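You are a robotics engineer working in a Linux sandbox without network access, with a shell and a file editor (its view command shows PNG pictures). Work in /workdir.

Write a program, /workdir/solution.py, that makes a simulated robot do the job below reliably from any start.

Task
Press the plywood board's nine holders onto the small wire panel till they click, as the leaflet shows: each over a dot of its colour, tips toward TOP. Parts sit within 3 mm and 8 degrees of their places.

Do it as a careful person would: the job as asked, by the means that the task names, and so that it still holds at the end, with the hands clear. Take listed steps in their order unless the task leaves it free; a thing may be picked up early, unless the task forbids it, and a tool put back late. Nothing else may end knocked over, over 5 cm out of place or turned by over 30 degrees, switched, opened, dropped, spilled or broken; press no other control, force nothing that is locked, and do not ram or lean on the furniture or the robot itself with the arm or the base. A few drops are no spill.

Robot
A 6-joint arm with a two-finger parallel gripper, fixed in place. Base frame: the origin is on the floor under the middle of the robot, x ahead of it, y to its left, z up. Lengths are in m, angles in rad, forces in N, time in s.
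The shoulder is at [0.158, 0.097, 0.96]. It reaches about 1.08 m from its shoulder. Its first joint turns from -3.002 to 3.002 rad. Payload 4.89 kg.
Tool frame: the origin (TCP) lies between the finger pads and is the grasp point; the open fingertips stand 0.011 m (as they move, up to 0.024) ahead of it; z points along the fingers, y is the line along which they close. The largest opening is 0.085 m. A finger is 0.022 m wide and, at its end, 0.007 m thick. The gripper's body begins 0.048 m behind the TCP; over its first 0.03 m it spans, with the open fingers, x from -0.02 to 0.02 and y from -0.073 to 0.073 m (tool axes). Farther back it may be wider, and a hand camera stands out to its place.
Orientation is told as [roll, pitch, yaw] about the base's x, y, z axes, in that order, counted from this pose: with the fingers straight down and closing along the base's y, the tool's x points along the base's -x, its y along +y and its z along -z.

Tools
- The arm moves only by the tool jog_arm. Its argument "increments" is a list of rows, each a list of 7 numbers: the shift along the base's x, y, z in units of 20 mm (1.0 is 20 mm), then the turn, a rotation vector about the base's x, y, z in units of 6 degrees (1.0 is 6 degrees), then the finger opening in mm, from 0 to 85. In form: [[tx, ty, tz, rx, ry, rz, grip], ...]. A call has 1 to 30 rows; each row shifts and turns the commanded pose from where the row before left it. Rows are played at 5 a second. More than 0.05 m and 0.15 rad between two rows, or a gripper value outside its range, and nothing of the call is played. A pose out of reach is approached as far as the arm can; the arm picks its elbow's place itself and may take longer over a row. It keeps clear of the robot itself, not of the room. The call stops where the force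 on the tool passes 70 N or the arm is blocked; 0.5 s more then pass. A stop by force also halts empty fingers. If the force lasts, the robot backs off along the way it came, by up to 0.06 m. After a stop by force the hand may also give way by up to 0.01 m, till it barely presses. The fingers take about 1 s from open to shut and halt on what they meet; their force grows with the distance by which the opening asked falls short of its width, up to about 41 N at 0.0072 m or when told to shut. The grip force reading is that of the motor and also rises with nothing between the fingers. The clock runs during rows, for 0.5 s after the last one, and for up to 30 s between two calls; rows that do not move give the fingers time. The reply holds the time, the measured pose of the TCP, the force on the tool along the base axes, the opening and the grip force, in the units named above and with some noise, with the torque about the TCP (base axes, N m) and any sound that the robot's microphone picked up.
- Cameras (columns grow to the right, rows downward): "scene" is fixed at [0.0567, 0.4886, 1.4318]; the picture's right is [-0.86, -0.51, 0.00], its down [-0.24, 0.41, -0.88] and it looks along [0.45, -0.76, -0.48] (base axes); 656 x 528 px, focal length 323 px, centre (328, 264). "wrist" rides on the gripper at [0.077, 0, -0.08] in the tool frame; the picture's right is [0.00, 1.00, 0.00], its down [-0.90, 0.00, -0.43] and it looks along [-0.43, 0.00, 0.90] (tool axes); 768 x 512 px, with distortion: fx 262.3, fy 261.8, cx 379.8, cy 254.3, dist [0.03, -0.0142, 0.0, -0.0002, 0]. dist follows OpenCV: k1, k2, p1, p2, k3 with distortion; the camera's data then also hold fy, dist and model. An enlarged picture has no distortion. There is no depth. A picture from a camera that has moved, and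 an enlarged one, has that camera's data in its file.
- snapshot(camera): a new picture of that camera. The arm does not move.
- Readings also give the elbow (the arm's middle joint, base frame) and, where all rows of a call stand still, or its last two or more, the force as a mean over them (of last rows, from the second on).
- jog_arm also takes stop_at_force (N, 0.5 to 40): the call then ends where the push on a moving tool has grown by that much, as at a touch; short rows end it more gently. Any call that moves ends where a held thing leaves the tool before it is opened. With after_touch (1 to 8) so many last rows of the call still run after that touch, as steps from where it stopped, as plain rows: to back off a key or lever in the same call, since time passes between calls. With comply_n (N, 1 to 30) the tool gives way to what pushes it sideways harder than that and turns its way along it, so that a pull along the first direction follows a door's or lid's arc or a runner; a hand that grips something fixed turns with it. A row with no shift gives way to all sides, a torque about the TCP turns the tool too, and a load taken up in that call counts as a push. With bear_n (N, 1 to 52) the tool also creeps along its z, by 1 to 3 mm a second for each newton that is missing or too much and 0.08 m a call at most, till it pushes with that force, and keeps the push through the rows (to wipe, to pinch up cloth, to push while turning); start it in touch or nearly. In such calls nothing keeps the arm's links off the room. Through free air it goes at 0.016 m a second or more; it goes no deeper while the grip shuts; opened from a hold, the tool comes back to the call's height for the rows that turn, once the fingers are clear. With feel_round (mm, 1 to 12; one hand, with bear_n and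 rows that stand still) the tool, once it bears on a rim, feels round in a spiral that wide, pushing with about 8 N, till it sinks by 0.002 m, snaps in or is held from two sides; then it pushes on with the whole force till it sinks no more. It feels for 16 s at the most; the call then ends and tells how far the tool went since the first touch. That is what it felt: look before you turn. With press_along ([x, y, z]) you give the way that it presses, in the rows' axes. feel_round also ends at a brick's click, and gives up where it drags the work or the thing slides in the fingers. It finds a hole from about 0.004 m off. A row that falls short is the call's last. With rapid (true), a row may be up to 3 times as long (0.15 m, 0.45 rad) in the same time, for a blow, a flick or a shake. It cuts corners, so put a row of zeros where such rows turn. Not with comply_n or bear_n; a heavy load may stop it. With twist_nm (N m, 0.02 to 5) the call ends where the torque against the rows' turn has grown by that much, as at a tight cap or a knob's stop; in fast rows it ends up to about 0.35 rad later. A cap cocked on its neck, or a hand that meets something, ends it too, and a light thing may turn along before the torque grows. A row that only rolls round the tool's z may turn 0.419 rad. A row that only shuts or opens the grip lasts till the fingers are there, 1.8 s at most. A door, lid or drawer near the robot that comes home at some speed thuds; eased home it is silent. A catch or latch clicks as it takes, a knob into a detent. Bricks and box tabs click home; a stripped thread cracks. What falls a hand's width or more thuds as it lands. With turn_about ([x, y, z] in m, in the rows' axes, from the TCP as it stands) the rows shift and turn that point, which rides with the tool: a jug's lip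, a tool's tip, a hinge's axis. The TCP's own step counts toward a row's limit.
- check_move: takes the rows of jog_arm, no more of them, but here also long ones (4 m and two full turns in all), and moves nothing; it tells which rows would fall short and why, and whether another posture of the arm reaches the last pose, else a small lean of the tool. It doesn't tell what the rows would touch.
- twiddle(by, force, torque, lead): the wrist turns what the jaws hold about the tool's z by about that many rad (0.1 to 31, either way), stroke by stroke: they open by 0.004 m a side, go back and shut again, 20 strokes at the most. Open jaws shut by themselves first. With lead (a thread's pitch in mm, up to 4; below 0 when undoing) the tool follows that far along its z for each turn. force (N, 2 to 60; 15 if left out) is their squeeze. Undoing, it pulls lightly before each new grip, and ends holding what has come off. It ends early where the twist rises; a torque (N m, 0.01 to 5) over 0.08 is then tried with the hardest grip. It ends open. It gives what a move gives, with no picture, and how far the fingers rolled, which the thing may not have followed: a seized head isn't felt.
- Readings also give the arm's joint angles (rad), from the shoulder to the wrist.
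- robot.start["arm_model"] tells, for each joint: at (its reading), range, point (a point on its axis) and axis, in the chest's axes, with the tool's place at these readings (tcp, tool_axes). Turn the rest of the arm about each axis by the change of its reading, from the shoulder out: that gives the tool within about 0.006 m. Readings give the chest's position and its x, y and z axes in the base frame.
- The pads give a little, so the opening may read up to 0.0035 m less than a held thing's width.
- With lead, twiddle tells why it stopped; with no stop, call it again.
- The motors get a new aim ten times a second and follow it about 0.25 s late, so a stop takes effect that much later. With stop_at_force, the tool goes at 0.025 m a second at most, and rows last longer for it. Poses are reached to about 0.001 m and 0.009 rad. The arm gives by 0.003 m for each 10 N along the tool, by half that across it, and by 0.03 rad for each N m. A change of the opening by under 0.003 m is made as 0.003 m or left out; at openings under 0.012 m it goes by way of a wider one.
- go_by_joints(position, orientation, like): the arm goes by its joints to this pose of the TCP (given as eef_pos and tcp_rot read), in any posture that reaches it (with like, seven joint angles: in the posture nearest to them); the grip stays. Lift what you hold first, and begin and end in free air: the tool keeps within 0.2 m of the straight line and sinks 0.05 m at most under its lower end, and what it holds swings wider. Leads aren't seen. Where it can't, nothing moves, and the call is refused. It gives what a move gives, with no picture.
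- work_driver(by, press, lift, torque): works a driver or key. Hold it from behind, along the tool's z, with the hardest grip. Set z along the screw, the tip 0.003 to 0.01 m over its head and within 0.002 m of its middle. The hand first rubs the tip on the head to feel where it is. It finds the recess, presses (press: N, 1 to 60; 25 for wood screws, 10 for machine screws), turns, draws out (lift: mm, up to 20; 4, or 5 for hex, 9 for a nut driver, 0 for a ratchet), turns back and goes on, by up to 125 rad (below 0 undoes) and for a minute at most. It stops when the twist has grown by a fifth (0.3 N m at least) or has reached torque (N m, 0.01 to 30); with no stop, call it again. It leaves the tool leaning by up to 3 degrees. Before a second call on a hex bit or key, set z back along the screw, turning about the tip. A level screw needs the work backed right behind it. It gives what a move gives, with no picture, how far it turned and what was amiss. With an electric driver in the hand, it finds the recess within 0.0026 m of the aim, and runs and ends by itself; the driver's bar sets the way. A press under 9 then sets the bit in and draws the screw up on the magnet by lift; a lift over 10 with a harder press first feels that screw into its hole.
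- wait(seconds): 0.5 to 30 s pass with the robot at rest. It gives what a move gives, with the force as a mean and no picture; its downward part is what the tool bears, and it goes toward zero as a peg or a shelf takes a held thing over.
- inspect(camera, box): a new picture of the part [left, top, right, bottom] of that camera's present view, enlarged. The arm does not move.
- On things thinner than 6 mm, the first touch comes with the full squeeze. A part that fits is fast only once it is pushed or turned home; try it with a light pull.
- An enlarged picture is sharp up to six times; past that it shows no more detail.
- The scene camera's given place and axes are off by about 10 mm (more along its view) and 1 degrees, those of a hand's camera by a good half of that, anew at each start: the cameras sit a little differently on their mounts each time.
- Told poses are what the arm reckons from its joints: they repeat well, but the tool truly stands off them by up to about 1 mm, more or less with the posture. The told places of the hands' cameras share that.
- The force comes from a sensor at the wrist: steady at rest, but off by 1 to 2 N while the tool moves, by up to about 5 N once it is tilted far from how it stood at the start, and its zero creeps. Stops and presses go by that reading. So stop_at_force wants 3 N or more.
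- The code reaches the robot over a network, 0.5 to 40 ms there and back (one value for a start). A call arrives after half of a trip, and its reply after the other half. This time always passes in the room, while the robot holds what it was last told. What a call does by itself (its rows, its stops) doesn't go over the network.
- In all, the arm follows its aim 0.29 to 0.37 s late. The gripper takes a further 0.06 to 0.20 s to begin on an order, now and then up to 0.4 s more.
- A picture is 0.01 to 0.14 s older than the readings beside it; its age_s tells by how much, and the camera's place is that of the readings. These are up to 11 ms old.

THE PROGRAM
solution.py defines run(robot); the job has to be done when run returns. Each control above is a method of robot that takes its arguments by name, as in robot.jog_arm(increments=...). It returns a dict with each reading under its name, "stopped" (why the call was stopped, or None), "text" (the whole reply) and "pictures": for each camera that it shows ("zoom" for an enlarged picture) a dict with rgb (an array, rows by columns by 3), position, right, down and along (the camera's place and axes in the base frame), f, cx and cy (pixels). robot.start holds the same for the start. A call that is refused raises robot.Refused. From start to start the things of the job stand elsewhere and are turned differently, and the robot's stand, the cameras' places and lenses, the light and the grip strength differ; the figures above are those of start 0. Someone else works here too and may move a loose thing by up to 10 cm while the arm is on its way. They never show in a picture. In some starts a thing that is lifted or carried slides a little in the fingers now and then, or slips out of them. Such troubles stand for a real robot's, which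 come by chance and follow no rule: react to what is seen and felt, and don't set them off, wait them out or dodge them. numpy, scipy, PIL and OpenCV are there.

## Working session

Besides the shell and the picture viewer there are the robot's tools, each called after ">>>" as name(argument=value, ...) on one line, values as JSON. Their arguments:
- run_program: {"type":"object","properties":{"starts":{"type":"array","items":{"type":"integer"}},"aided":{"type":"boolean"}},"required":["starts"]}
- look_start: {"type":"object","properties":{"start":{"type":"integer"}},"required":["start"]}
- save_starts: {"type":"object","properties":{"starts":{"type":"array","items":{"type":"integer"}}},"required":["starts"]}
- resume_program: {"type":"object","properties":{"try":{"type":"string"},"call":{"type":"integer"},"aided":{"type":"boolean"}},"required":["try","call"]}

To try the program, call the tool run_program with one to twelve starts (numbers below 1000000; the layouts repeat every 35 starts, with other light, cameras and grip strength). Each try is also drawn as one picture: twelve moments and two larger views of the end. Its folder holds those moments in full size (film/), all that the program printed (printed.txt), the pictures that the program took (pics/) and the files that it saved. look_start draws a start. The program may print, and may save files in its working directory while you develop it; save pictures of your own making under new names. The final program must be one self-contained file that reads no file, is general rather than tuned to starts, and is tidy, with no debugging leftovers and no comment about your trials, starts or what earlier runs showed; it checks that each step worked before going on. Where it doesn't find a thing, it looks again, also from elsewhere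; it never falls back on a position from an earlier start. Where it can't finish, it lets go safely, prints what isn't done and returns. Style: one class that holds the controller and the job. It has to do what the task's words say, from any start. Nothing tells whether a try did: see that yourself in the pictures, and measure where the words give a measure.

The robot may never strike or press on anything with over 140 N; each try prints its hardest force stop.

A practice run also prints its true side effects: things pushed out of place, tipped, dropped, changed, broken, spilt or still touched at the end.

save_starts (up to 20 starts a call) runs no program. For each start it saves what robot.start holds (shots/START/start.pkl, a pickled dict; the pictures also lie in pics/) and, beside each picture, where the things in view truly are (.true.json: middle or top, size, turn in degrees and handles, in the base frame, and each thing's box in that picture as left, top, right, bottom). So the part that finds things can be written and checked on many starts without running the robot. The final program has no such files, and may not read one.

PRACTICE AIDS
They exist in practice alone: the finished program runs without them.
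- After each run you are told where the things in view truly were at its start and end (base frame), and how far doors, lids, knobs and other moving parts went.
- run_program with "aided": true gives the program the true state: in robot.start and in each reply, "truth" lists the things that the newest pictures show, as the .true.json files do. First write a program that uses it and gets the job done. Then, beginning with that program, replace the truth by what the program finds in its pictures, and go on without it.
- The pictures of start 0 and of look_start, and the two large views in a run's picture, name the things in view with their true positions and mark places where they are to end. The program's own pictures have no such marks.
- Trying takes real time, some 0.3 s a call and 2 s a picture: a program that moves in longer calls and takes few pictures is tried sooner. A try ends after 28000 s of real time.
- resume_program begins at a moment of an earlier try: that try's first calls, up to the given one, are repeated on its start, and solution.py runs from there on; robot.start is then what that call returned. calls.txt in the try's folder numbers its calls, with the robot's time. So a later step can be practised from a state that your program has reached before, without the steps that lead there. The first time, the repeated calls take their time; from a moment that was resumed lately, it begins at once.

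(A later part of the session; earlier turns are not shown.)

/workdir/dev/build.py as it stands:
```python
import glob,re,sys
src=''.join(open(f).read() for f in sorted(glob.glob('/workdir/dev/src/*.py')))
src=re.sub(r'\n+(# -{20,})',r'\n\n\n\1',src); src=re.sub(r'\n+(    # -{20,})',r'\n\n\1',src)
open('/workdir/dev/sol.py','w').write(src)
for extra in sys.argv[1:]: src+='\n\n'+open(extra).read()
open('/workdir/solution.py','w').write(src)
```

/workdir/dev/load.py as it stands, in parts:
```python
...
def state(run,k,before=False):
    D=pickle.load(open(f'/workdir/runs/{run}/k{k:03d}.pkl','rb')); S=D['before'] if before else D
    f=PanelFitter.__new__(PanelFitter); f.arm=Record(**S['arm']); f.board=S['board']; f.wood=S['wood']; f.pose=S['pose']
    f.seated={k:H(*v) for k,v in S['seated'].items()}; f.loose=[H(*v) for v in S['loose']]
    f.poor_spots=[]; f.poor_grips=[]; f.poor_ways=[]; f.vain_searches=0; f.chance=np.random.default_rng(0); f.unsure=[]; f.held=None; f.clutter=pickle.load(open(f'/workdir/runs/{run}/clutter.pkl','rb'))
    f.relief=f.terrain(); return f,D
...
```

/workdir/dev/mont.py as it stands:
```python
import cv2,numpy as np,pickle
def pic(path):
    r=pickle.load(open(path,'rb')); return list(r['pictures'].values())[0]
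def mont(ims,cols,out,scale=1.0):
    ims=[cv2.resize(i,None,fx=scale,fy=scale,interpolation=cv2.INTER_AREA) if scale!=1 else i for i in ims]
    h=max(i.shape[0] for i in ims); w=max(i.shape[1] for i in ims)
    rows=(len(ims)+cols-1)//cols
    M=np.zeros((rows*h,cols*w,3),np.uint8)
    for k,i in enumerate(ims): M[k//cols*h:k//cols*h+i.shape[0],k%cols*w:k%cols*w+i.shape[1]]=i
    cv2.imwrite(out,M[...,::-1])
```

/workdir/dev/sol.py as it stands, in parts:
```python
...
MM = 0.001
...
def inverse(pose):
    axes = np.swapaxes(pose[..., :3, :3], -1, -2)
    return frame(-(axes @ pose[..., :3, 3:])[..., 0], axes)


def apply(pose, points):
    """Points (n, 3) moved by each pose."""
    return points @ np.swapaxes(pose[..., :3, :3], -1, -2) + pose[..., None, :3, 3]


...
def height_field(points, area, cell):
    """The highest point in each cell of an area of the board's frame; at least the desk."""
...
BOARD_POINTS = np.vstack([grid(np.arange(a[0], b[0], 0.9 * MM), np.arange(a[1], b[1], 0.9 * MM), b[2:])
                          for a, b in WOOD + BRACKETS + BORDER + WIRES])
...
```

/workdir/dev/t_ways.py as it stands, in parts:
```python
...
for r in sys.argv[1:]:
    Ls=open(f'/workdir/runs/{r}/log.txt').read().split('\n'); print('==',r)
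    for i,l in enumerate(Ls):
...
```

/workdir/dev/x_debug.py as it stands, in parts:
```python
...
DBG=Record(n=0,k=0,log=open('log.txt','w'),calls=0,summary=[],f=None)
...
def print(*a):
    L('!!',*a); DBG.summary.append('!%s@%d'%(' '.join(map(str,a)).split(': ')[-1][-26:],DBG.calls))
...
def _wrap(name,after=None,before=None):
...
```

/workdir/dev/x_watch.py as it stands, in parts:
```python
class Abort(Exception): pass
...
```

>>> run_program(starts=[30,31,32,33,34])

```text
start 30: the program ran to its end; ended at 3177 s after 1028 calls; force stops 0; side effects: none; picture: runs/039_start30/film.png
truly, at the start (base frame, m): caliper sleeve middle [0.925, 0.182, 0.878], turned 133.0 degrees; pliers fork middle [0.794, -0.303, 0.879], turned 24.0 degrees; long clip hook middle [0.859, 0.18, 0.877], turned 36.0 degrees; long clip hook middle [0.967, -0.306, 0.875], turned 9.0 degrees; pen loop middle [0.783, -0.266, 0.878], turned 53.0 degrees; pen loop middle [0.828, 0.231, 0.878], turned -37.0 degrees; short clip hook middle [0.745, 0.107, 0.869], turned -77.0 degrees; short clip hook middle [0.913, -0.194, 0.878], turned -179.0 degrees; short clip hook middle [0.862, -0.281, 0.878], turned 115.0 degrees; small wire panel middle [0.851, -0.02, 0.879], turned -90.0 degrees; tool panel project board middle [0.855, -0.02, 0.876], turned -90.0 degrees
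truly, at the end (base frame, m): caliper sleeve middle [0.887, 0.09, 0.884], turned -90.0 degrees; pliers fork middle [0.887, 0.017, 0.894], turned -90.0 degrees; long clip hook middle [0.887, -0.056, 0.9], turned -90.0 degrees; long clip hook middle [0.996, -0.301, 0.868], turned -165.0 degrees; pen loop middle [0.783, -0.266, 0.878], turned 53.0 degrees; pen loop middle [0.828, 0.231, 0.878], turned -37.0 degrees; short clip hook middle [0.745, 0.107, 0.869], turned -77.0 degrees; short clip hook middle [0.913, -0.194, 0.878], turned -179.0 degrees; short clip hook middle [0.862, -0.281, 0.878], turned 115.0 degrees; bench scale tare button middle [1.029, -0.255, 0.879], slid to -0.0 (shut 0.0, open 0.002); filament scrap middle [1.033, -0.328, 0.861], turned -60.0 degrees; bench scale middle [1.115, -0.2, 0.869], turned -90.0 degrees; tool panel leaflet middle [0.905, -0.57, 0.993], turned -110.0 degrees; printer file button middle [1.102, -0.494, 0.889], slid to -0.0 (shut 0.0, open 0.002); printer heat button middle [1.102, -0.526, 0.889], slid to -0.0 (shut 0.0, open 0.002); small wire panel middle [0.851, -0.02, 0.879], turned -90.0 degrees
truly, parts that move: bench scale tare button slides from 0 (shut) to 2 (open) mm: -0 at the start, -0 to -0 on the way, -0 at the end; print bed slides from -32 (shut) to 32 (open) mm: -0 at the start, -0 to -0 on the way, -0 at the end; printer file button slides from 0 (shut) to 2 (open) mm: -0 at the start, -0 to -0 on the way, -0 at the end; print head slides from 0 (shut) to 100 (open) mm: 90 at the start, 90 to 90 on the way, 90 at the end; printer heat button slides from 0 (shut) to 2 (open) mm: -0 at the start, -0 to -0 on the way, -0 at the end
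Setback: there is no way to grip the long clip hook
Setback: there is no way to grip the long clip hook
Setback: there is no way to grip the long clip hook
Setback: there is no way to grip the long clip hook
Setback: there is no way to grip the long clip hook
Setback: there is no way to grip the long clip hook
Setback: there is no way to grip the long clip hook
Setback: there is no way to grip the long clip hook
Setback: there is no way to grip the long clip hook
Setback: there is no way to grip the long clip hook
Setback: there is no way to grip the long clip hook
Setback: there is no way to grip the long clip hook
Setback: there is no way to grip the long clip hook
Setback: there is no way to grip the long clip hook
Setback: there is no way to grip the long clip hook
Setback: there is no way to grip the long clip hook
Setback: there is no way to grip the long clip hook
Setback: there is no way to grip the long clip hook
Setback: there is no way to grip the long clip hook
Setback: there is no way to grip the long clip hook
Setback: there is no way to grip the long clip hook
Setback: there is no way to grip the long clip hook
Setback: there is no way to grip the long clip hook
Setback: there is no way to grip the long clip hook
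Setback: there is no way to grip the long clip hook
Setback: there is no way to grip the long clip hook
Setback: there is no way to grip the long clip hook
Setback: there is no way to grip the long clip hook
Setback: there is no way to grip the long clip hook
Setback: there is no way to grip the long clip hook
Setback: there is no way to grip the long clip hook
Setback: there is no way to grip the long clip hook
Setback: there is no way to grip the long clip hook
Setback: there is no way to grip the long clip hook
Setback: there is no way to grip the long clip hook
Setback: there is no way to grip the long clip hook
Setback: there is no way to grip the long clip hook
Setback: there is no way to grip the long clip hook
Setback: there is no way to grip the long clip hook
Setback: there is no way to grip the long clip hook
Setback: there is no way to grip the long clip hook
Setback: there is no way to grip the long clip hook
Setback: there is no way to grip the long clip hook
Not done: step 4 (long clip hook), 5 (pen loop), 6 (pen loop), 7 (short clip hook), 8 (short clip hook), 9 (short clip hook).

start 31: the program ran to its end; ended at 1839 s after 934 calls; force stops 0; side effects: none; picture: runs/039_start31/film.png
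truly, at the start (base frame, m): caliper sleeve middle [0.78, 0.194, 0.878], turned -89.0 degrees; pliers fork middle [0.817, -0.292, 0.873], turned -22.0 degrees; long clip hook middle [0.783, 0.096, 0.878], turned -25.0 degrees; long clip hook middle [0.698, -0.296, 0.877], turned -11.0 degrees; pen loop middle [0.762, -0.287, 0.878], turned 79.0 degrees; pen loop middle [0.693, 0.183, 0.878], turned 166.0 degrees; short clip hook middle [0.702, 0.11, 0.878], turned -1.0 degrees; short clip hook middle [0.65, -0.27, 0.885], turned -90.0 degrees; short clip hook middle [0.69, -0.249, 0.878], turned 46.0 degrees; small wire panel middle [0.701, -0.07, 0.879], turned -90.0 degrees
truly, at the end (base frame, m): caliper sleeve middle [0.737, 0.04, 0.884], turned -90.0 degrees; pliers fork middle [0.737, -0.033, 0.894], turned -90.0 degrees; long clip hook middle [0.737, -0.179, 0.9], turned -90.0 degrees; long clip hook middle [0.737, -0.106, 0.9], turned -90.0 degrees; pen loop middle [0.7, -0.143, 0.889], turned -90.0 degrees; pen loop middle [0.701, 0.003, 0.889], turned 90.0 degrees; short clip hook middle [0.664, -0.179, 0.888], turned -90.0 degrees; short clip hook middle [0.664, 0.04, 0.888], turned -90.0 degrees; short clip hook middle [0.664, -0.07, 0.888], turned -89.0 degrees; small wire panel middle [0.701, -0.07, 0.879], turned -90.0 degrees; tool panel project board middle [0.705, -0.07, 0.876], turned -90.0 degrees; printed hook middle [0.881, -0.066, 0.864], turned -140.0 degrees; thick printed peg middle [0.855, 0.005, 0.875], turned -90.0 degrees; printed peg middle [0.87, 0.055, 0.875], turned -90.0 degrees; printed test cube middle [0.96, -0.085, 0.87], turned -75.0 degrees; bench scale middle [0.965, -0.25, 0.869], turned -90.0 degrees
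truly, parts that move: bench scale tare button slides from 0 (shut) to 2 (open) mm: -0 at the start, -0 to -0 on the way, -0 at the end; print bed slides from -32 (shut) to 32 (open) mm: -0 at the start, -0 to -0 on the way, -0 at the end
All nine holders are pressed home.

start 32: the program ran to its end; ended at 1178 s after 718 calls; force stops 0; side effects: none; picture: runs/039_start32/film.png
truly, at the start (base frame, m): pliers fork middle [0.809, -0.185, 0.877], turned -27.0 degrees; long clip hook middle [0.766, 0.211, 0.877], turned -16.0 degrees; long clip hook middle [0.691, -0.254, 0.878], turned -141.0 degrees; pen loop middle [0.671, -0.201, 0.879], turned -7.0 degrees; pen loop middle [0.804, 0.22, 0.878], turned -175.0 degrees; short clip hook middle [0.644, 0.3, 0.874], turned 49.0 degrees; short clip hook middle [0.746, -0.251, 0.878], turned 179.0 degrees; short clip hook middle [0.719, -0.195, 0.878], turned 75.0 degrees; small wire panel middle [0.751, 0.03, 0.879], turned -90.0 degrees
truly, at the end (base frame, m): caliper sleeve middle [0.787, 0.14, 0.884], turned 90.0 degrees; pliers fork middle [0.787, 0.067, 0.894], turned -90.0 degrees; long clip hook middle [0.787, -0.079, 0.9], turned -90.0 degrees; long clip hook middle [0.787, -0.006, 0.9], turned -90.0 degrees; pen loop middle [0.751, -0.043, 0.889], turned 90.0 degrees; pen loop middle [0.751, 0.103, 0.889], turned 90.0 degrees; short clip hook middle [0.714, 0.14, 0.888], turned -90.0 degrees; short clip hook middle [0.714, -0.079, 0.888], turned -90.0 degrees; short clip hook middle [0.714, 0.03, 0.888], turned -90.0 degrees; small wire panel middle [0.751, 0.03, 0.879], turned -90.0 degrees; tool panel project board middle [0.755, 0.03, 0.876], turned -90.0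 degrees; bench scale tare button middle [0.929, -0.205, 0.879], slid to -0.0 (shut 0.0, open 0.002); printed hook middle [0.931, 0.034, 0.864], turned -140.0 degrees; thick printed peg middle [0.905, 0.105, 0.875], turned -90.0 degrees; filament scrap middle [0.933, -0.278, 0.861], turned -60.0 degrees; printed peg middle [0.92, 0.155, 0.875], turned -90.0 degrees
truly, parts that move: bench scale tare button slides from 0 (shut) to 2 (open) mm: -0 at the start, -0 to -0 on the way, -0 at the end; print bed slides from -32 (shut) to 32 (open) mm: -0 at the start, -0 to -0 on the way, -0 at the end; printer carriage slides from -55 (shut) to 30 (open) mm: -0 at the start, -0 to -0 on the way, -0 at the end
Setback: the pliers fork is no longer where it was
All nine holders are pressed home.

start 33: the program ran to its end; ended at 1339 s after 778 calls; force stops 0; side effects: none; picture: runs/039_start33/film.png
truly, at the start (base frame, m): caliper sleeve middle [0.861, 0.404, 0.878], turned -96.0 degrees; pliers fork middle [0.936, -0.08, 0.878], turned -180.0 degrees; long clip hook middle [0.841, 0.35, 0.877], turned -177.0 degrees; long clip hook middle [0.773, -0.126, 0.878], turned -150.0 degrees; pen loop middle [0.82, -0.115, 0.878], turned 60.0 degrees; pen loop middle [0.789, 0.368, 0.878], turned 38.0 degrees; short clip hook middle [0.744, 0.272, 0.873], turned -135.0 degrees; short clip hook middle [0.792, -0.046, 0.878], turned -125.0 degrees; short clip hook middle [0.966, -0.023, 0.869], turned 83.0 degrees
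truly, at the end (base frame, m): caliper sleeve middle [0.887, 0.24, 0.884], turned -90.0 degrees; pliers fork middle [0.887, 0.167, 0.894], turned -90.0 degrees; long clip hook middle [0.887, 0.021, 0.9], turned -90.0 degrees; long clip hook middle [0.887, 0.094, 0.9], turned -90.0 degrees; pen loop middle [0.851, 0.057, 0.889], turned -90.0 degrees; pen loop middle [0.851, 0.203, 0.889], turned -90.0 degrees; short clip hook middle [0.814, 0.021, 0.888], turned -90.0 degrees; short clip hook middle [0.814, 0.24, 0.888], turned -90.0 degrees; short clip hook middle [0.814, 0.13, 0.888], turned -90.0 degrees; small wire panel middle [0.851, 0.13, 0.879], turned -90.0 degrees; tool panel project board middle [0.855, 0.13, 0.876], turned -90.0 degrees; printed hook middle [1.031, 0.134, 0.864], turned -140.0 degrees; thick printed peg middle [1.005, 0.205, 0.875], turned -90.0 degrees; filament scrap middle [1.033, -0.178, 0.861], turned -60.0 degrees; bench scale middle [1.115, -0.05, 0.869], turned -90.0 degrees; printed test cube middle [1.11, 0.115, 0.87], turned -75.0 degrees
truly, parts that move: bench scale tare button slides from 0 (shut) to 2 (open) mm: -0 at the start, -0 to -0 on the way, -0 at the end; print bed slides from -32 (shut) to 32 (open) mm: -0 at the start, -0 to -0 on the way, -0 at the end; printer file button slides from 0 (shut) to 2 (open) mm: -0 at the start, -0 to -0 on the way, -0 at the end
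Setback: the pen loop slipped out of the fingers
Setback: the short clip hook slipped out of the fingers
All nine holders are pressed home.

start 34: the program ran to its end; ended at 1282 s after 762 calls; force stops 0; side effects: none; picture: runs/039_start34/film.png
truly, at the start (base frame, m): caliper sleeve middle [0.778, 0.189, 0.878], turned -73.0 degrees; pliers fork middle [0.769, -0.2, 0.877], turned 90.0 degrees; long clip hook middle [0.59, -0.075, 0.868], turned -81.0 degrees; long clip hook middle [0.671, -0.272, 0.877], turned 93.0 degrees; pen loop middle [0.713, -0.251, 0.878], turned -161.0 degrees; pen loop middle [0.7, 0.173, 0.878], turned -38.0 degrees; short clip hook middle [0.624, 0.187, 0.878], turned 105.0 degrees; short clip hook middle [0.818, -0.218, 0.869], turned 77.0 degrees; short clip hook middle [0.706, -0.201, 0.878], turned -162.0 degrees
truly, at the end (base frame, m): caliper sleeve middle [0.737, 0.09, 0.884], turned -90.0 degrees; pliers fork middle [0.737, 0.017, 0.894], turned -90.0 degrees; long clip hook middle [0.737, -0.129, 0.9], turned -90.0 degrees; long clip hook middle [0.737, -0.056, 0.9], turned -90.0 degrees; pen loop middle [0.701, -0.093, 0.889], turned 90.0 degrees; pen loop middle [0.701, 0.053, 0.889], turned -90.0 degrees; short clip hook middle [0.664, 0.09, 0.888], turned -90.0 degrees; short clip hook middle [0.664, -0.129, 0.888], turned -90.0 degrees; short clip hook middle [0.664, -0.02, 0.888], turned -90.0 degrees; small wire panel middle [0.701, -0.02, 0.879], turned -90.0 degrees; tool panel project board middle [0.705, -0.02, 0.876], turned -90.0 degrees; printed hook middle [0.881, -0.016, 0.864], turned -140.0 degrees; bench scale tare button middle [0.879, -0.255, 0.879], slid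 to -0.0 (shut 0.0, open 0.002); thick printed peg middle [0.855, 0.055, 0.875], turned -90.0 degrees; bench scale middle [0.965, -0.2, 0.869], turned -90.0 degrees; filament scrap middle [0.883, -0.328, 0.861], turned -60.0 degrees
truly, parts that move: bench scale tare button slides from 0 (shut) to 2 (open) mm: -0 at the start, -0 to -0 on the way, -0 at the end; printer file button slides from 0 (shut) to 2 (open) mm: -0 at the start, -0 to -0 on the way, -0 at the end; printer heat button slides from 0 (shut) to 2 (open) mm: -0 at the start, -0 to -0 on the way, -0 at the end
All nine holders are pressed home.
```

```bash
cd /workdir; md5sum solution.py; ls runs/039_start30 runs/039_start30/film; ls runs/039_start30/pics | wc -l; cat dev/src/60_grips.py
```

```text
9800b82df14f7dc780c2c9595d12e90a  solution.py
runs/039_start30:
calls.txt
film
film.png
pics
printed.txt
solution.py

runs/039_start30/film:
00_0s.png
01_49s.png
02_128s.png
03_266s.png
04_417s.png
05_688s.png
06_988s.png
07_1218s.png
08_1528s.png
09_2146s.png
10_2656s.png
11_3177s.png
514


# ---------------------------------------------------------------- ways to hold a holder

def thickness_map(shape, axis):
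    """Cells of the holder's outline seen along an axis, and where its material begins and ends there."""
    points = np.vstack([shape.surface, skin(box(-7.75, 7.75, -7.75, 7.75, 0.25, 10), 0.5 * MM),
                        skin(box(-8.75, 8.75, -8.75, 8.75, 2.25, 10), 0.5 * MM)])
    keys, index = np.unique(np.floor(points / MM) * (np.arange(3) != axis), axis=0, return_inverse=True)
    low, high = np.full(len(keys), np.inf), np.full(len(keys), -np.inf)
    np.minimum.at(low, index.ravel(), points[:, axis] - 0.25 * MM)
    np.maximum.at(high, index.ravel(), points[:, axis] + 0.25 * MM)
    return (keys + 0.5) * MM * (np.arange(3) != axis), low, high


@cache
def grip_table(colour):
    """Every grip on two opposite faces: the tool's pose in the holder's frame, the width, a mark up to 1."""
    shape, poses, widths, marks = holder_shape(colour), [], [], []
    for axis, closing in enumerate(np.eye(3)):
        cells, low, high = thickness_map(shape, axis)
        for angle in np.arange(0, 360, 5) * DEG:
            z = turn(closing * angle) @ np.roll(closing, 1)
            x = np.cross(closing, z)
            tips = grid(np.arange(-30, 31) * 2.5 * MM, (cells @ z).min() + np.r_[2:22, 22:60:1.5] * MM)
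            tips = tips[(tips[:, 0] > (cells @ x).min() - 8 * MM) & (tips[:, 0] < (cells @ x).max() + 8 * MM)
                        & (tips[:, 1] < (cells @ z).max() + 2 * MM)]
            aside, ahead = cells @ x - tips[:, :1], cells @ z - tips[:, 1:]
            swept = (abs(aside) < PAD_HALF_WIDTH + 1.2 * MM) & (ahead < 1.2 * MM)
            swept |= (abs(aside) < 21 * MM) & (ahead < -34 * MM)
            begin, end = np.where(swept, low, 1).min(1, keepdims=True), np.where(swept, high, -1).max(1, keepdims=True)
            touch = ((abs(aside) < PAD_HALF_WIDTH - 0.5 * MM) & (ahead < -0.7 * MM) & (ahead > -30 * MM)
                     & (low < begin + 0.3 * MM) & (high > end - 0.3 * MM)).astype(float)
            area = np.maximum(touch.sum(1), 1)
            flat = np.stack([cells @ x, cells @ z], -1)
            mean = touch @ flat / area[:, None]
            moments = (touch @ (flat[:, :, None] * flat[:, None]).reshape(-1, 4) / area[:, None]).reshape(-1, 2, 2)
            narrow = np.sqrt(abs(np.linalg.eigvalsh(moments - mean[:, :, None] * mean[:, None])[:, 0]))
            mark = np.sqrt(np.minimum(area / 150, 1)) * np.minimum(narrow / (2.4 * MM), 1)
            mark *= 1 - abs(mean[:, 0] - tips[:, 0]) / (25 * MM)
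            width, good = (end - begin)[:, 0], mark > 0.06
            place = (tips[good, :1] * x + (tips[good, 1] - tip_reach(width[good]))[:, None] * z
                     + (begin + end)[good] / 2 * closing)
            for sign in (1, -1):
                poses.append(np.float32(frame(place, np.stack([sign * x, sign * closing, z], -1))))
                widths.append(width[good]), marks.append(mark[good])
    return Record(poses=np.concatenate(poses), widths=np.concatenate(widths), marks=np.concatenate(marks))


def hand_height(poses, opening):
    """How far the hand stays above the plane z = 0 at each pose, less the room that its parts want."""
    upward = poses[:, 2, :3] * [1, 0, 1] - abs(poses[:, 2, :3]) * [0, 1, 0]
    fingers = upward[:, 1] * opening / 2 + upward[:, 2] * tip_reach(opening)
    heights = [(upward @ np.vstack([corners(b) for b in boxes]).T).min(1) + offset - room * MM
               for boxes, offset, room in ((FINGER_BOXES, fingers, 2), (LINK_BOXES, fingers, 5), (BODY_BOXES, 0, 11))]
    return poses[:, 2, 3] + np.min(heights, axis=0)


def lean(poses):
    """The angle between the tool's axis and straight down."""
    return np.arccos(np.clip(-poses[..., 2, 2], -1, 1))


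def backed_off(poses, distance):
    return poses @ frame(-distance * UP)


def free_spots(terrain):
    """Places on the plywood beside the panel, in the board's frame, and how much room each has."""
    room = ndimage.distance_transform_edt(terrain.bare.heights < 5 * MM) * terrain.bare.cell
    spots = grid(np.r_[-0.27:-0.175:0.01, 0.18:0.275:0.01], np.r_[-0.066:0.075:0.01], [0.0])
    index = ((spots[:, :2] - terrain.bare.origin) / terrain.bare.cell).astype(int)
    return spots, room[index[:, 0], index[:, 1]]
```

View /workdir/runs/039_start30/film.png

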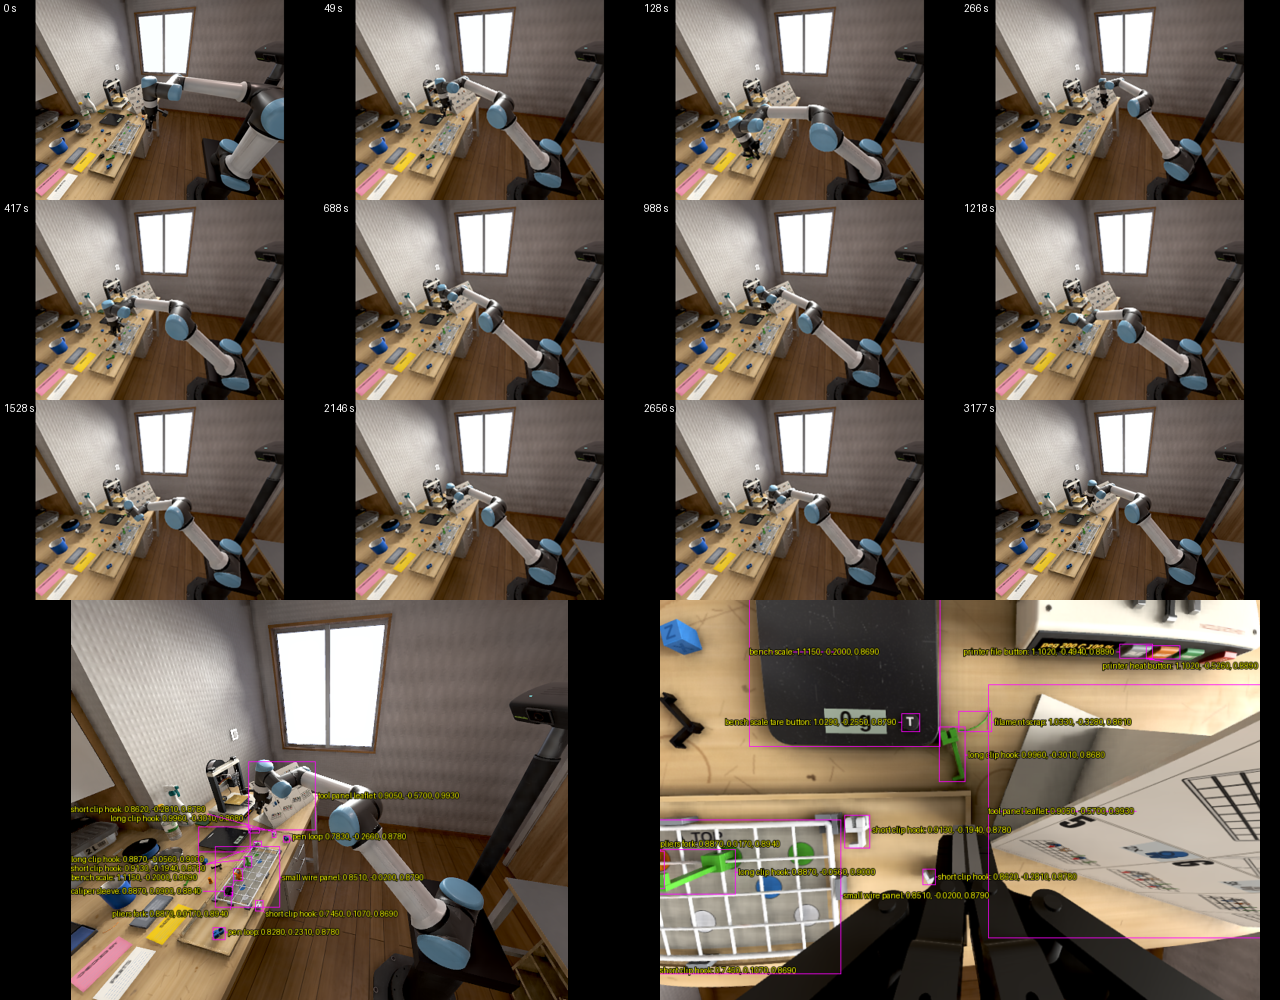

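```bash
cd /workdir; cat > dev/x_quit.py <<'E'
def _quit(f,step,*a,**k):
    if sum('way to grip' in s or 'grip the ' in s for s in DBG.summary)>=3: raise Abort('no way x3')
_wrap('advance',None,_quit)
E
python3 dev/build.py dev/x_debug.py dev/x_watch.py dev/x_quit.py
```

```text
(no output)
```

>>> run_program(starts=[30,31,65], aided=true)

```text
start 30: the program ran to its end; ended at 1968 s after 768 calls; force stops 0; side effects: none; picture: runs/040_start30/film.png
truly, at the start (base frame, m): caliper sleeve middle [0.925, 0.182, 0.878], turned 133.0 degrees; pliers fork middle [0.794, -0.303, 0.879], turned 24.0 degrees; long clip hook middle [0.859, 0.18, 0.877], turned 36.0 degrees; long clip hook middle [0.967, -0.306, 0.875], turned 9.0 degrees; pen loop middle [0.783, -0.266, 0.878], turned 53.0 degrees; pen loop middle [0.828, 0.231, 0.878], turned -37.0 degrees; short clip hook middle [0.745, 0.107, 0.869], turned -77.0 degrees; short clip hook middle [0.913, -0.194, 0.878], turned -179.0 degrees; short clip hook middle [0.862, -0.281, 0.878], turned 115.0 degrees; small wire panel middle [0.851, -0.02, 0.879], turned -90.0 degrees; tool panel project board middle [0.855, -0.02, 0.876], turned -90.0 degrees
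truly, at the end (base frame, m): caliper sleeve middle [0.887, 0.09, 0.884], turned -90.0 degrees; pliers fork middle [0.887, 0.017, 0.894], turned -90.0 degrees; long clip hook middle [0.887, -0.056, 0.9], turned -90.0 degrees; long clip hook middle [0.973, -0.323, 0.868], turned -63.0 degrees; pen loop middle [0.783, -0.266, 0.878], turned 53.0 degrees; pen loop middle [0.828, 0.231, 0.878], turned -37.0 degrees; short clip hook middle [0.745, 0.107, 0.869], turned -77.0 degrees; short clip hook middle [0.913, -0.194, 0.878], turned -179.0 degrees; short clip hook middle [0.862, -0.281, 0.878], turned 115.0 degrees; filament scrap middle [1.033, -0.328, 0.861], turned -60.0 degrees; bench scale tare button middle [1.029, -0.255, 0.879], slid to -0.0 (shut 0.0, open 0.002); tool panel leaflet middle [0.905, -0.57, 0.993], turned -110.0 degrees; bench scale middle [1.115, -0.2, 0.869], turned -90.0 degrees; printer file button middle [1.102, -0.494, 0.889], slid to -0.0 (shut 0.0, open 0.002); printer heat button middle [1.102, -0.526, 0.889], slid to -0.0 (shut 0.0, open 0.002); printer print button middle [1.102, -0.558, 0.889], slid to -0.0 (shut 0.0, open 0.002)
truly, parts that move: bench scale tare button slides from 0 (shut) to 2 (open) mm: -0 at the start, -0 to -0 on the way, -0 at the end; print bed slides from -32 (shut) to 32 (open) mm: -0 at the start, -0 to -0 on the way, -0 at the end; printer file button slides from 0 (shut) to 2 (open) mm: -0 at the start, -0 to -0 on the way, -0 at the end; printer heat button slides from 0 (shut) to 2 (open) mm: -0 at the start, -0 to -0 on the way, -0 at the end; printer print button slides from 0 (shut) to 2 (open) mm: -0 at the start, -0 to -0 on the way, -0 at the end
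seated 3 real 2817 calls 768 rss 522 blal blau blaS oral orau oraS grel greu greS greD greD greD greD greD greD greD greD greD greD greD greD greD greD greD greD greD greD greD !to grip the long clip hook@685 greD greD greD greD !to grip the long clip hook@759 !to grip the long clip hook@768 CRASH <run_path>.Abort: no way x3

start 31: the program ran to its end; ended at 2123 s after 1055 calls; force stops 0; side effects: none; picture: runs/040_start31/film.png
truly, at the start (base frame, m): caliper sleeve middle [0.78, 0.194, 0.878], turned -89.0 degrees; pliers fork middle [0.817, -0.292, 0.873], turned -22.0 degrees; long clip hook middle [0.783, 0.096, 0.878], turned -25.0 degrees; long clip hook middle [0.698, -0.296, 0.877], turned -11.0 degrees; pen loop middle [0.762, -0.287, 0.878], turned 79.0 degrees; pen loop middle [0.693, 0.183, 0.878], turned 166.0 degrees; short clip hook middle [0.702, 0.11, 0.878], turned -1.0 degrees; short clip hook middle [0.65, -0.27, 0.885], turned -90.0 degrees; short clip hook middle [0.69, -0.249, 0.878], turned 46.0 degrees; small wire panel middle [0.701, -0.07, 0.879], turned -90.0 degrees
truly, at the end (base frame, m): caliper sleeve middle [0.737, 0.039, 0.884], turned -90.0 degrees; pliers fork middle [0.737, -0.034, 0.894], turned -90.0 degrees; long clip hook middle [0.737, -0.18, 0.9], turned -90.0 degrees; long clip hook middle [0.737, -0.107, 0.9], turned -90.0 degrees; pen loop middle [0.701, -0.143, 0.889], turned 90.0 degrees; pen loop middle [0.701, 0.003, 0.889], turned 90.0 degrees; short clip hook middle [0.664, -0.18, 0.888], turned -90.0 degrees; short clip hook middle [0.664, 0.039, 0.888], turned -90.0 degrees; short clip hook middle [0.664, -0.07, 0.888], turned -90.0 degrees; small wire panel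 middle [0.701, -0.07, 0.879], turned -90.0 degrees; tool panel project board middle [0.705, -0.07, 0.876], turned -90.0 degrees; printed hook middle [0.881, -0.066, 0.864], turned -140.0 degrees; thick printed peg middle [0.855, 0.005, 0.875], turned -90.0 degrees; printed peg middle [0.87, 0.055, 0.875], turned -90.0 degrees; printed test cube middle [0.96, -0.085, 0.87], turned -75.0 degrees; bench scale middle [0.965, -0.25, 0.869], turned -90.0 degrees
truly, parts that move: bench scale tare button slides from 0 (shut) to 2 (open) mm: -0 at the start, -0 to -0 on the way, -0 at the end; print bed slides from -32 (shut) to 32 (open) mm: -0 at the start, -0 to -0 on the way, -0 at the end
seated 9 real 2791 calls 1055 rss 488 blau ! is no longer where it was@74 blau !slip@104 blau blaS oraD oraD oraD oraD oraD oraD oraD oraD oraD oraD oraD oraD oraD oral orau oraS grel !slip@488 greu greS grel greu greS bluu !slip@666 bluS blul bluu bluS whiS whil whiu whiS whil !way to the short clip hook@936 whil whiu whiS ! holders are pressed home.@1055

start 65: the program ran to its end; ended at 1906 s after 1044 calls; force stops 0; side effects: none; picture: runs/040_start65/film.png
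truly, at the start (base frame, m): caliper sleeve middle [0.925, 0.181, 0.878], turned 133.0 degrees; pliers fork middle [0.794, -0.304, 0.879], turned 24.0 degrees; long clip hook middle [0.859, 0.18, 0.877], turned 36.0 degrees; long clip hook middle [0.967, -0.306, 0.875], turned 9.0 degrees; pen loop middle [0.783, -0.266, 0.878], turned 53.0 degrees; pen loop middle [0.828, 0.23, 0.878], turned -37.0 degrees; short clip hook middle [0.745, 0.107, 0.869], turned -77.0 degrees; short clip hook middle [0.913, -0.195, 0.878], turned -179.0 degrees; short clip hook middle [0.862, -0.281, 0.878], turned 115.0 degrees
truly, at the end (base frame, m): caliper sleeve middle [0.887, 0.09, 0.884], turned -90.0 degrees; pliers fork middle [0.887, 0.017, 0.894], turned -90.0 degrees; long clip hook middle [0.887, -0.056, 0.9], turned -90.0 degrees; long clip hook middle [0.887, -0.129, 0.9], turned -90.0 degrees; pen loop middle [0.851, -0.093, 0.889], turned -90.0 degrees; pen loop middle [0.851, 0.053, 0.889], turned -90.0 degrees; short clip hook middle [0.814, -0.129, 0.888], turned -90.0 degrees; short clip hook middle [0.814, -0.02, 0.888], turned -90.0 degrees; short clip hook middle [0.814, 0.09, 0.888], turned -90.0 degrees; small wire panel middle [0.851, -0.02, 0.879], turned -90.0 degrees; tool panel project board middle [0.855, -0.02, 0.876], turned -90.0 degrees; printed hook middle [1.031, -0.016, 0.864], turned -140.0 degrees; bench scale tare button middle [1.029, -0.255, 0.879], slid to -0.0 (shut 0.0, open 0.002); thick printed peg middle [1.005, 0.055, 0.875], turned -90.0 degrees; printed peg middle [1.02, 0.105, 0.875], turned -90.0 degrees; filament scrap middle [1.033, -0.328, 0.861], turned -60.0 degrees
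truly, parts that move: bench scale tare button slides from 0 (shut) to 2 (open) mm: -0 at the start, -0 to -0 on the way, -0 at the end; print bed slides from -32 (shut) to 32 (open) mm: -0 at the start, -0 to -0 on the way, -0 at the end; printer file button slides from 0 (shut) to 2 (open) mm: -0 at the start, -0 to -0 on the way, -0 at the end; printer heat button slides from 0 (shut) to 2 (open) mm: -0 at the start, -0 to -0 on the way, -0 at the end
seated 9 real 2379 calls 1044 rss 489 blal blau blaS oral orau oraS grel greu greS greD greD greD greD greD greD greD greD grel greu greS bluu bluS blul bluu bluS whiu whiS whil whiu whiS whil whiu whiS ! holders are pressed home.@1044
```

```bash
cd /workdir; for r in 30 31 65; do echo == $r; grep -B4 -A1 'DRAG' runs/040_start$r/log.txt | grep 'DRAG\|look#\|feel' | sed 's/views:.*//; s/call [0-9]* //; s/  */ /g' | cut -c1-100 | head -30 | paste - - - ; done
```

```text
== 30
 t605 DRAG green[286 118 4] el12 az-80 s1.53 way [-63. -0. 0.] c6.43 lean 14	 feel short 1.6 [-0.1 -0.6 1.5] F [1.5 0. 1.4] stop	 t696 DRAG green[284 120 4] el11 az-76 s1.62 way [-6. 6. 0.] c13.79 lean 14
 feel short 2.3 [0.9 0.1 2.1] F [1.1 0.5 1.3] stop	 t750 DRAG green[284 122 4] el10 az-72 s1.78 way [ 8. -4. 0.] c13.79 lean 29	 feel short 5.1 [ 0.2 -0.5 5. ] F [2.1 0.3 1.2] stop
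 t804 DRAG green[283 123 4] el10 az-66 s1.62 way [-6. -6. 0.] c13.79 lean 14	 feel short 4.0 [ 0.1 -0.3 4. ] F [1. 0.7 0.5] stop	 t859 DRAG green[283 123 4] el10 az-72 s1.75 way [9. 2. 0.] c13.79 lean 29
 feel short 5.0 [-0.7 -0.2 5. ] F [2. 0. 0.5] stop	 t909 DRAG green[284 123 4] el10 az-66 s1.76 way [-63. -0. 0.] c6.02 lean 14	 feel short 4.3 [0.1 0.6 4.3] F [1. 0.3 0.6] stop
 t967 DRAG green[281 125 4] el10 az-75 s1.74 way [-6. 6. 0.] c13.79 lean 14	 feel short 5.0 [ 0.3 -0.6 4.9] F [1.1 0. 0.6] stop	 t1020 DRAG green[279 126 4] el10 az-71 s1.74 way [-63. -0. 0.] c5.98 lean 29
 feel short 8.3 [ 0.2 -0.5 8.3] F [1.7 0.2 0.8] stop	 t1108 DRAG green[280 126 3] el10 az-72 s1.76 way [ 6. -6. 0.] c13.79 lean 29	 feel short 7.1 [0.5 1. 7. ] F [ 2.4 -0.6 0.2] stop
 t1162 DRAG green[274 124 3] el9 az-53 s1.75 way [9. 0. 0.] c13.79 lean 29	 feel short 7.2 [-0.4 0.1 7.2] F [ 2.4 -0.3 1. ] stop	 t1212 DRAG green[280 125 3] el9 az-53 s1.72 way [-4. -8. 0.] c13.79 lean 29
 feel short 7.1 [-0.3 -0.3 7.1] F [ 2.4 -0.7 1.9] stop	 t1267 DRAG green[299 132 -2] el-4 az-52 s1.76 way [ 2. -9. 0.] c13.79 lean 29	 feel short 5.7 [0.3 0.4 5.7] F [ 1.9 -0.1 0.9] stop
 t1321 DRAG green[300 130 -2] el-4 az-52 s1.47 way [-6. -6. 0.] c13.79 lean 29	 feel short 7.0 [0.3 0.4 7. ] F [ 2.4 -0.1 1.4] stop	 t1376 DRAG green[299 131 -2] el-4 az-45 s1.52 way [-9. -0. 0.] c13.79 lean 29
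 feel short 5.6 [0.4 0.1 5.6] F [ 1.8 -0.3 1.3] stop	 t1432 DRAG green[299 130 -2] el-4 az-48 s1.47 way [-6. 6. 0.] c13.79 lean 29	 feel short 6.2 [-0. 1.2 6.1] F [ 2.1 -0.7 1.7] stop
== 31
 t282 DRAG orange[222 116 3] el1 az-20 s1.81 way [-2. 9. 0.] c13.79 lean 0	 feel short 4.0 [-0.3 0.4 4. ] F [-0.9 -1. 0.4] stop	 t335 DRAG orange[224 116 3] el1 az-18 s1.81 way [35. 9. 0.] c10.49 lean 0
 feel short 3.7 [0.5 0.6 3.6] F [-0.6 -0.6 1.1] stop	 t392 DRAG orange[225 114 3] el1 az-23 s1.79 way [-10. 6. 0.] c13.82 lean 0	 feel short 4.2 [-0.2 0.8 4.1] F [-0.1 0.5 0. ] stop
 t446 DRAG orange[222 115 3] el1 az-23 s1.81 way [-9. -2. 0.] c13.79 lean 0	 feel short 4.2 [ 0.5 -0.2 4.2] F [-0.7 -0.8 0.5] stop	 t499 DRAG orange[222 114 3] el0 az-28 s1.81 way [ 6. 10. 0.] c13.82 lean 0
 feel short 4.2 [-0. -1. 4.1] F [ 0. -0.2 1.4] stop	 t552 DRAG orange[221 114 3] el0 az-26 s1.78 way [-2. 9. 0.] c13.79 lean 0	 feel short 4.1 [-0.4 -0.2 4.1] F [-0.5 -0.9 1.2] stop
 t594 DRAG orange[221 113 3] el0 az-26 s1.81 way [12. 3. 0.] c13.82 lean 0	 feel short 4.0 [-0.3 -0.2 4. ] F [-0.3 -1.4 0.3] stop	 t642 DRAG orange[216 112 3] el0 az-27 s1.78 way [-8. 5. 0.] c13.79 lean 0
 feel short 4.5 [-1.1 0.6 4.3] F [-0.6 -1.3 1.1] stop	 t698 DRAG orange[214 113 3] el0 az-28 s1.78 way [-2. 9. 0.] c13.79 lean 0	 feel short 4.4 [-0.1 0.4 4.3] F [-1.3 -0.5 1.4] stop
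 t750 DRAG orange[212 118 3] el1 az-26 s1.77 way [-8. -4. 0.] c13.79 lean 0	 feel short 4.5 [-0.1 0.8 4.4] F [-1.1 -0.8 0.6] stop	 t802 DRAG orange[214 119 3] el1 az-42 s1.79 way [-52. 14. 0.] c11.64 lean 0
 feel short 4.3 [-0.3 0.4 4.3] F [-0.8 -0.6 1.9] stop	 t856 DRAG orange[213 120 3] el1 az-43 s1.81 way [2. 9. 0.] c13.79 lean 0	 feel short 4.3 [0.1 0.3 4.3] F [-0.2 -1.3 0.1] stop
 t910 DRAG orange[213 121 3] el1 az-44 s1.81 way [-5. 8. 0.] c13.79 lean 0	 feel short 4.3 [ 0. -0.2 4.3] F [-0.9 -0.6 0.6] stop	
== 65
 t638 DRAG green[286 118 5] el12 az-80 s1.82 way [-26. -7. 0.] c7.02 lean 14	 feel short 1.5 [ 0.5 -0.3 1.4] F [-0.6 -0.3 0.2] stop	 t678 DRAG green[284 120 4] el11 az-71 s1.61 way [ 9. -2. 0.] c13.79 lean 29
 feel short 3.2 [0.2 0.6 3.1] F [-1. -0.5 0.4] stop	 t731 DRAG green[283 123 4] el10 az-61 s1.79 way [ 5. -8. 0.] c13.79 lean 29	 feel short 6.2 [0.4 0.4 6.1] F [-1.2 -0.5 0.9] stop
 t786 DRAG green[277 120 4] el10 az-49 s1.76 way [-54. -0. 0.] c6.51 lean 14	 feel short 4.8 [0.4 0.4 4.7] F [-0.6 -0.7 0.7] stop	 t828 DRAG green[279 122 4] el10 az-56 s1.73 way [8. 5. 0.] c13.79 lean 29
 feel short 5.9 [-0.1 0.3 5.9] F [-0.6 -0.4 0.3] stop	 t876 DRAG green[281 128 3] el9 az-54 s1.77 way [-35. -9. 0.] c6.58 lean 14	 feel short 6.1 [-0.2 -0.2 6. ] F [-0.5 -0.4 0.8] stop
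 t932 DRAG green[286 130 3] el9 az-68 s1.70 way [-4. -8. 0.] c13.79 lean 14	 feel short 5.9 [-0.4 0.6 5.9] F [-0.5 -0.2 0.8] stop	 t987 DRAG green[284 129 4] el9 az-63 s1.74 way [ 18. -31. 0.] c9.81 lean 29
 feel short 7.9 [-0.1 -0.7 7.9] F [-0.8 -0.6 0.7] stop		
```

```bash
cd /workdir; for r in 30 31; do grep -B6 -m1 'DRAG' runs/040_start$r/log.txt | cut -c1-220; done; cd dev; export OMP_NUM_THREADS=1 PYTHONPATH=.:$PYTHONPATH; python3 - <<'E'
from load import *
import re
ims=[]
for r in ('040_start30','040_start31'):
    s=open(f'/workdir/runs/{r}/log.txt').read(); k=int(re.findall(r'look#(\d+)',s[:s.index('DRAG')])[-1]); print(r,k)
    ims.append(cv2.imread(f'/workdir/runs/{r}/k{k:03d}.jpg')[...,::-1])
    f,D=state(r,k); c=np.vstack([BOARD_POINTS,f.clutter]+[apply(inverse(f.board)@h.pose,h.shape.surface) for h in f.loose])
    hf=height_field(c+[2e-4,2e-4,0],np.array([[.1,-.1],[.6,.25]]),MM).heights
    ims.append(cv2.applyColorMap(np.uint8(np.clip((hf.T[::-1]+.009)*4000,0,255)),cv2.COLORMAP_TURBO)[...,::-1])
a=np.hstack([cv2.resize(ims[1],None,fx=2,fy=2,interpolation=0),cv2.resize(ims[3],None,fx=2,fy=2,interpolation=0)])
mont([ims[0],ims[2],a],1,'/workdir/v/a.png',.62)
E
```

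```text
     true: long c[286 117   6] t77
    plan NONE green[286 118   4] el12 az-80 s1.53
    plan NONE green[277 118   4] el12 az-80 s1.53
    plan NONE green[295 118   4] el12 az-80 s1.53
    plan NONE green[259 118   4] el12 az-80 s1.53
    plan NONE green[277 133   4] el12 az-80 s1.53
 t605 call 359 DRAG green[286 118   4] el12 az-80 s1.53 way [-63.  -0.   0.] c6.43 lean 14
    plan NONE orange[231 114   3] el1 az-20 s1.81
    plan NONE orange[215 112   3] el1 az-20 s1.81
    plan NONE orange[233 110   3] el1 az-20 s1.81
    plan NONE orange[211 119   3] el1 az-20 s1.81
    plan NONE orange[228 106   3] el1 az-20 s1.81
    plan NONE orange[222 116   3] el1 az-20 s1.81
 t282 call 176 DRAG orange[222 116   3] el1 az-20 s1.81 way [-2.  9.  0.] c13.79 lean 0
040_start30 10
040_start31 6
```

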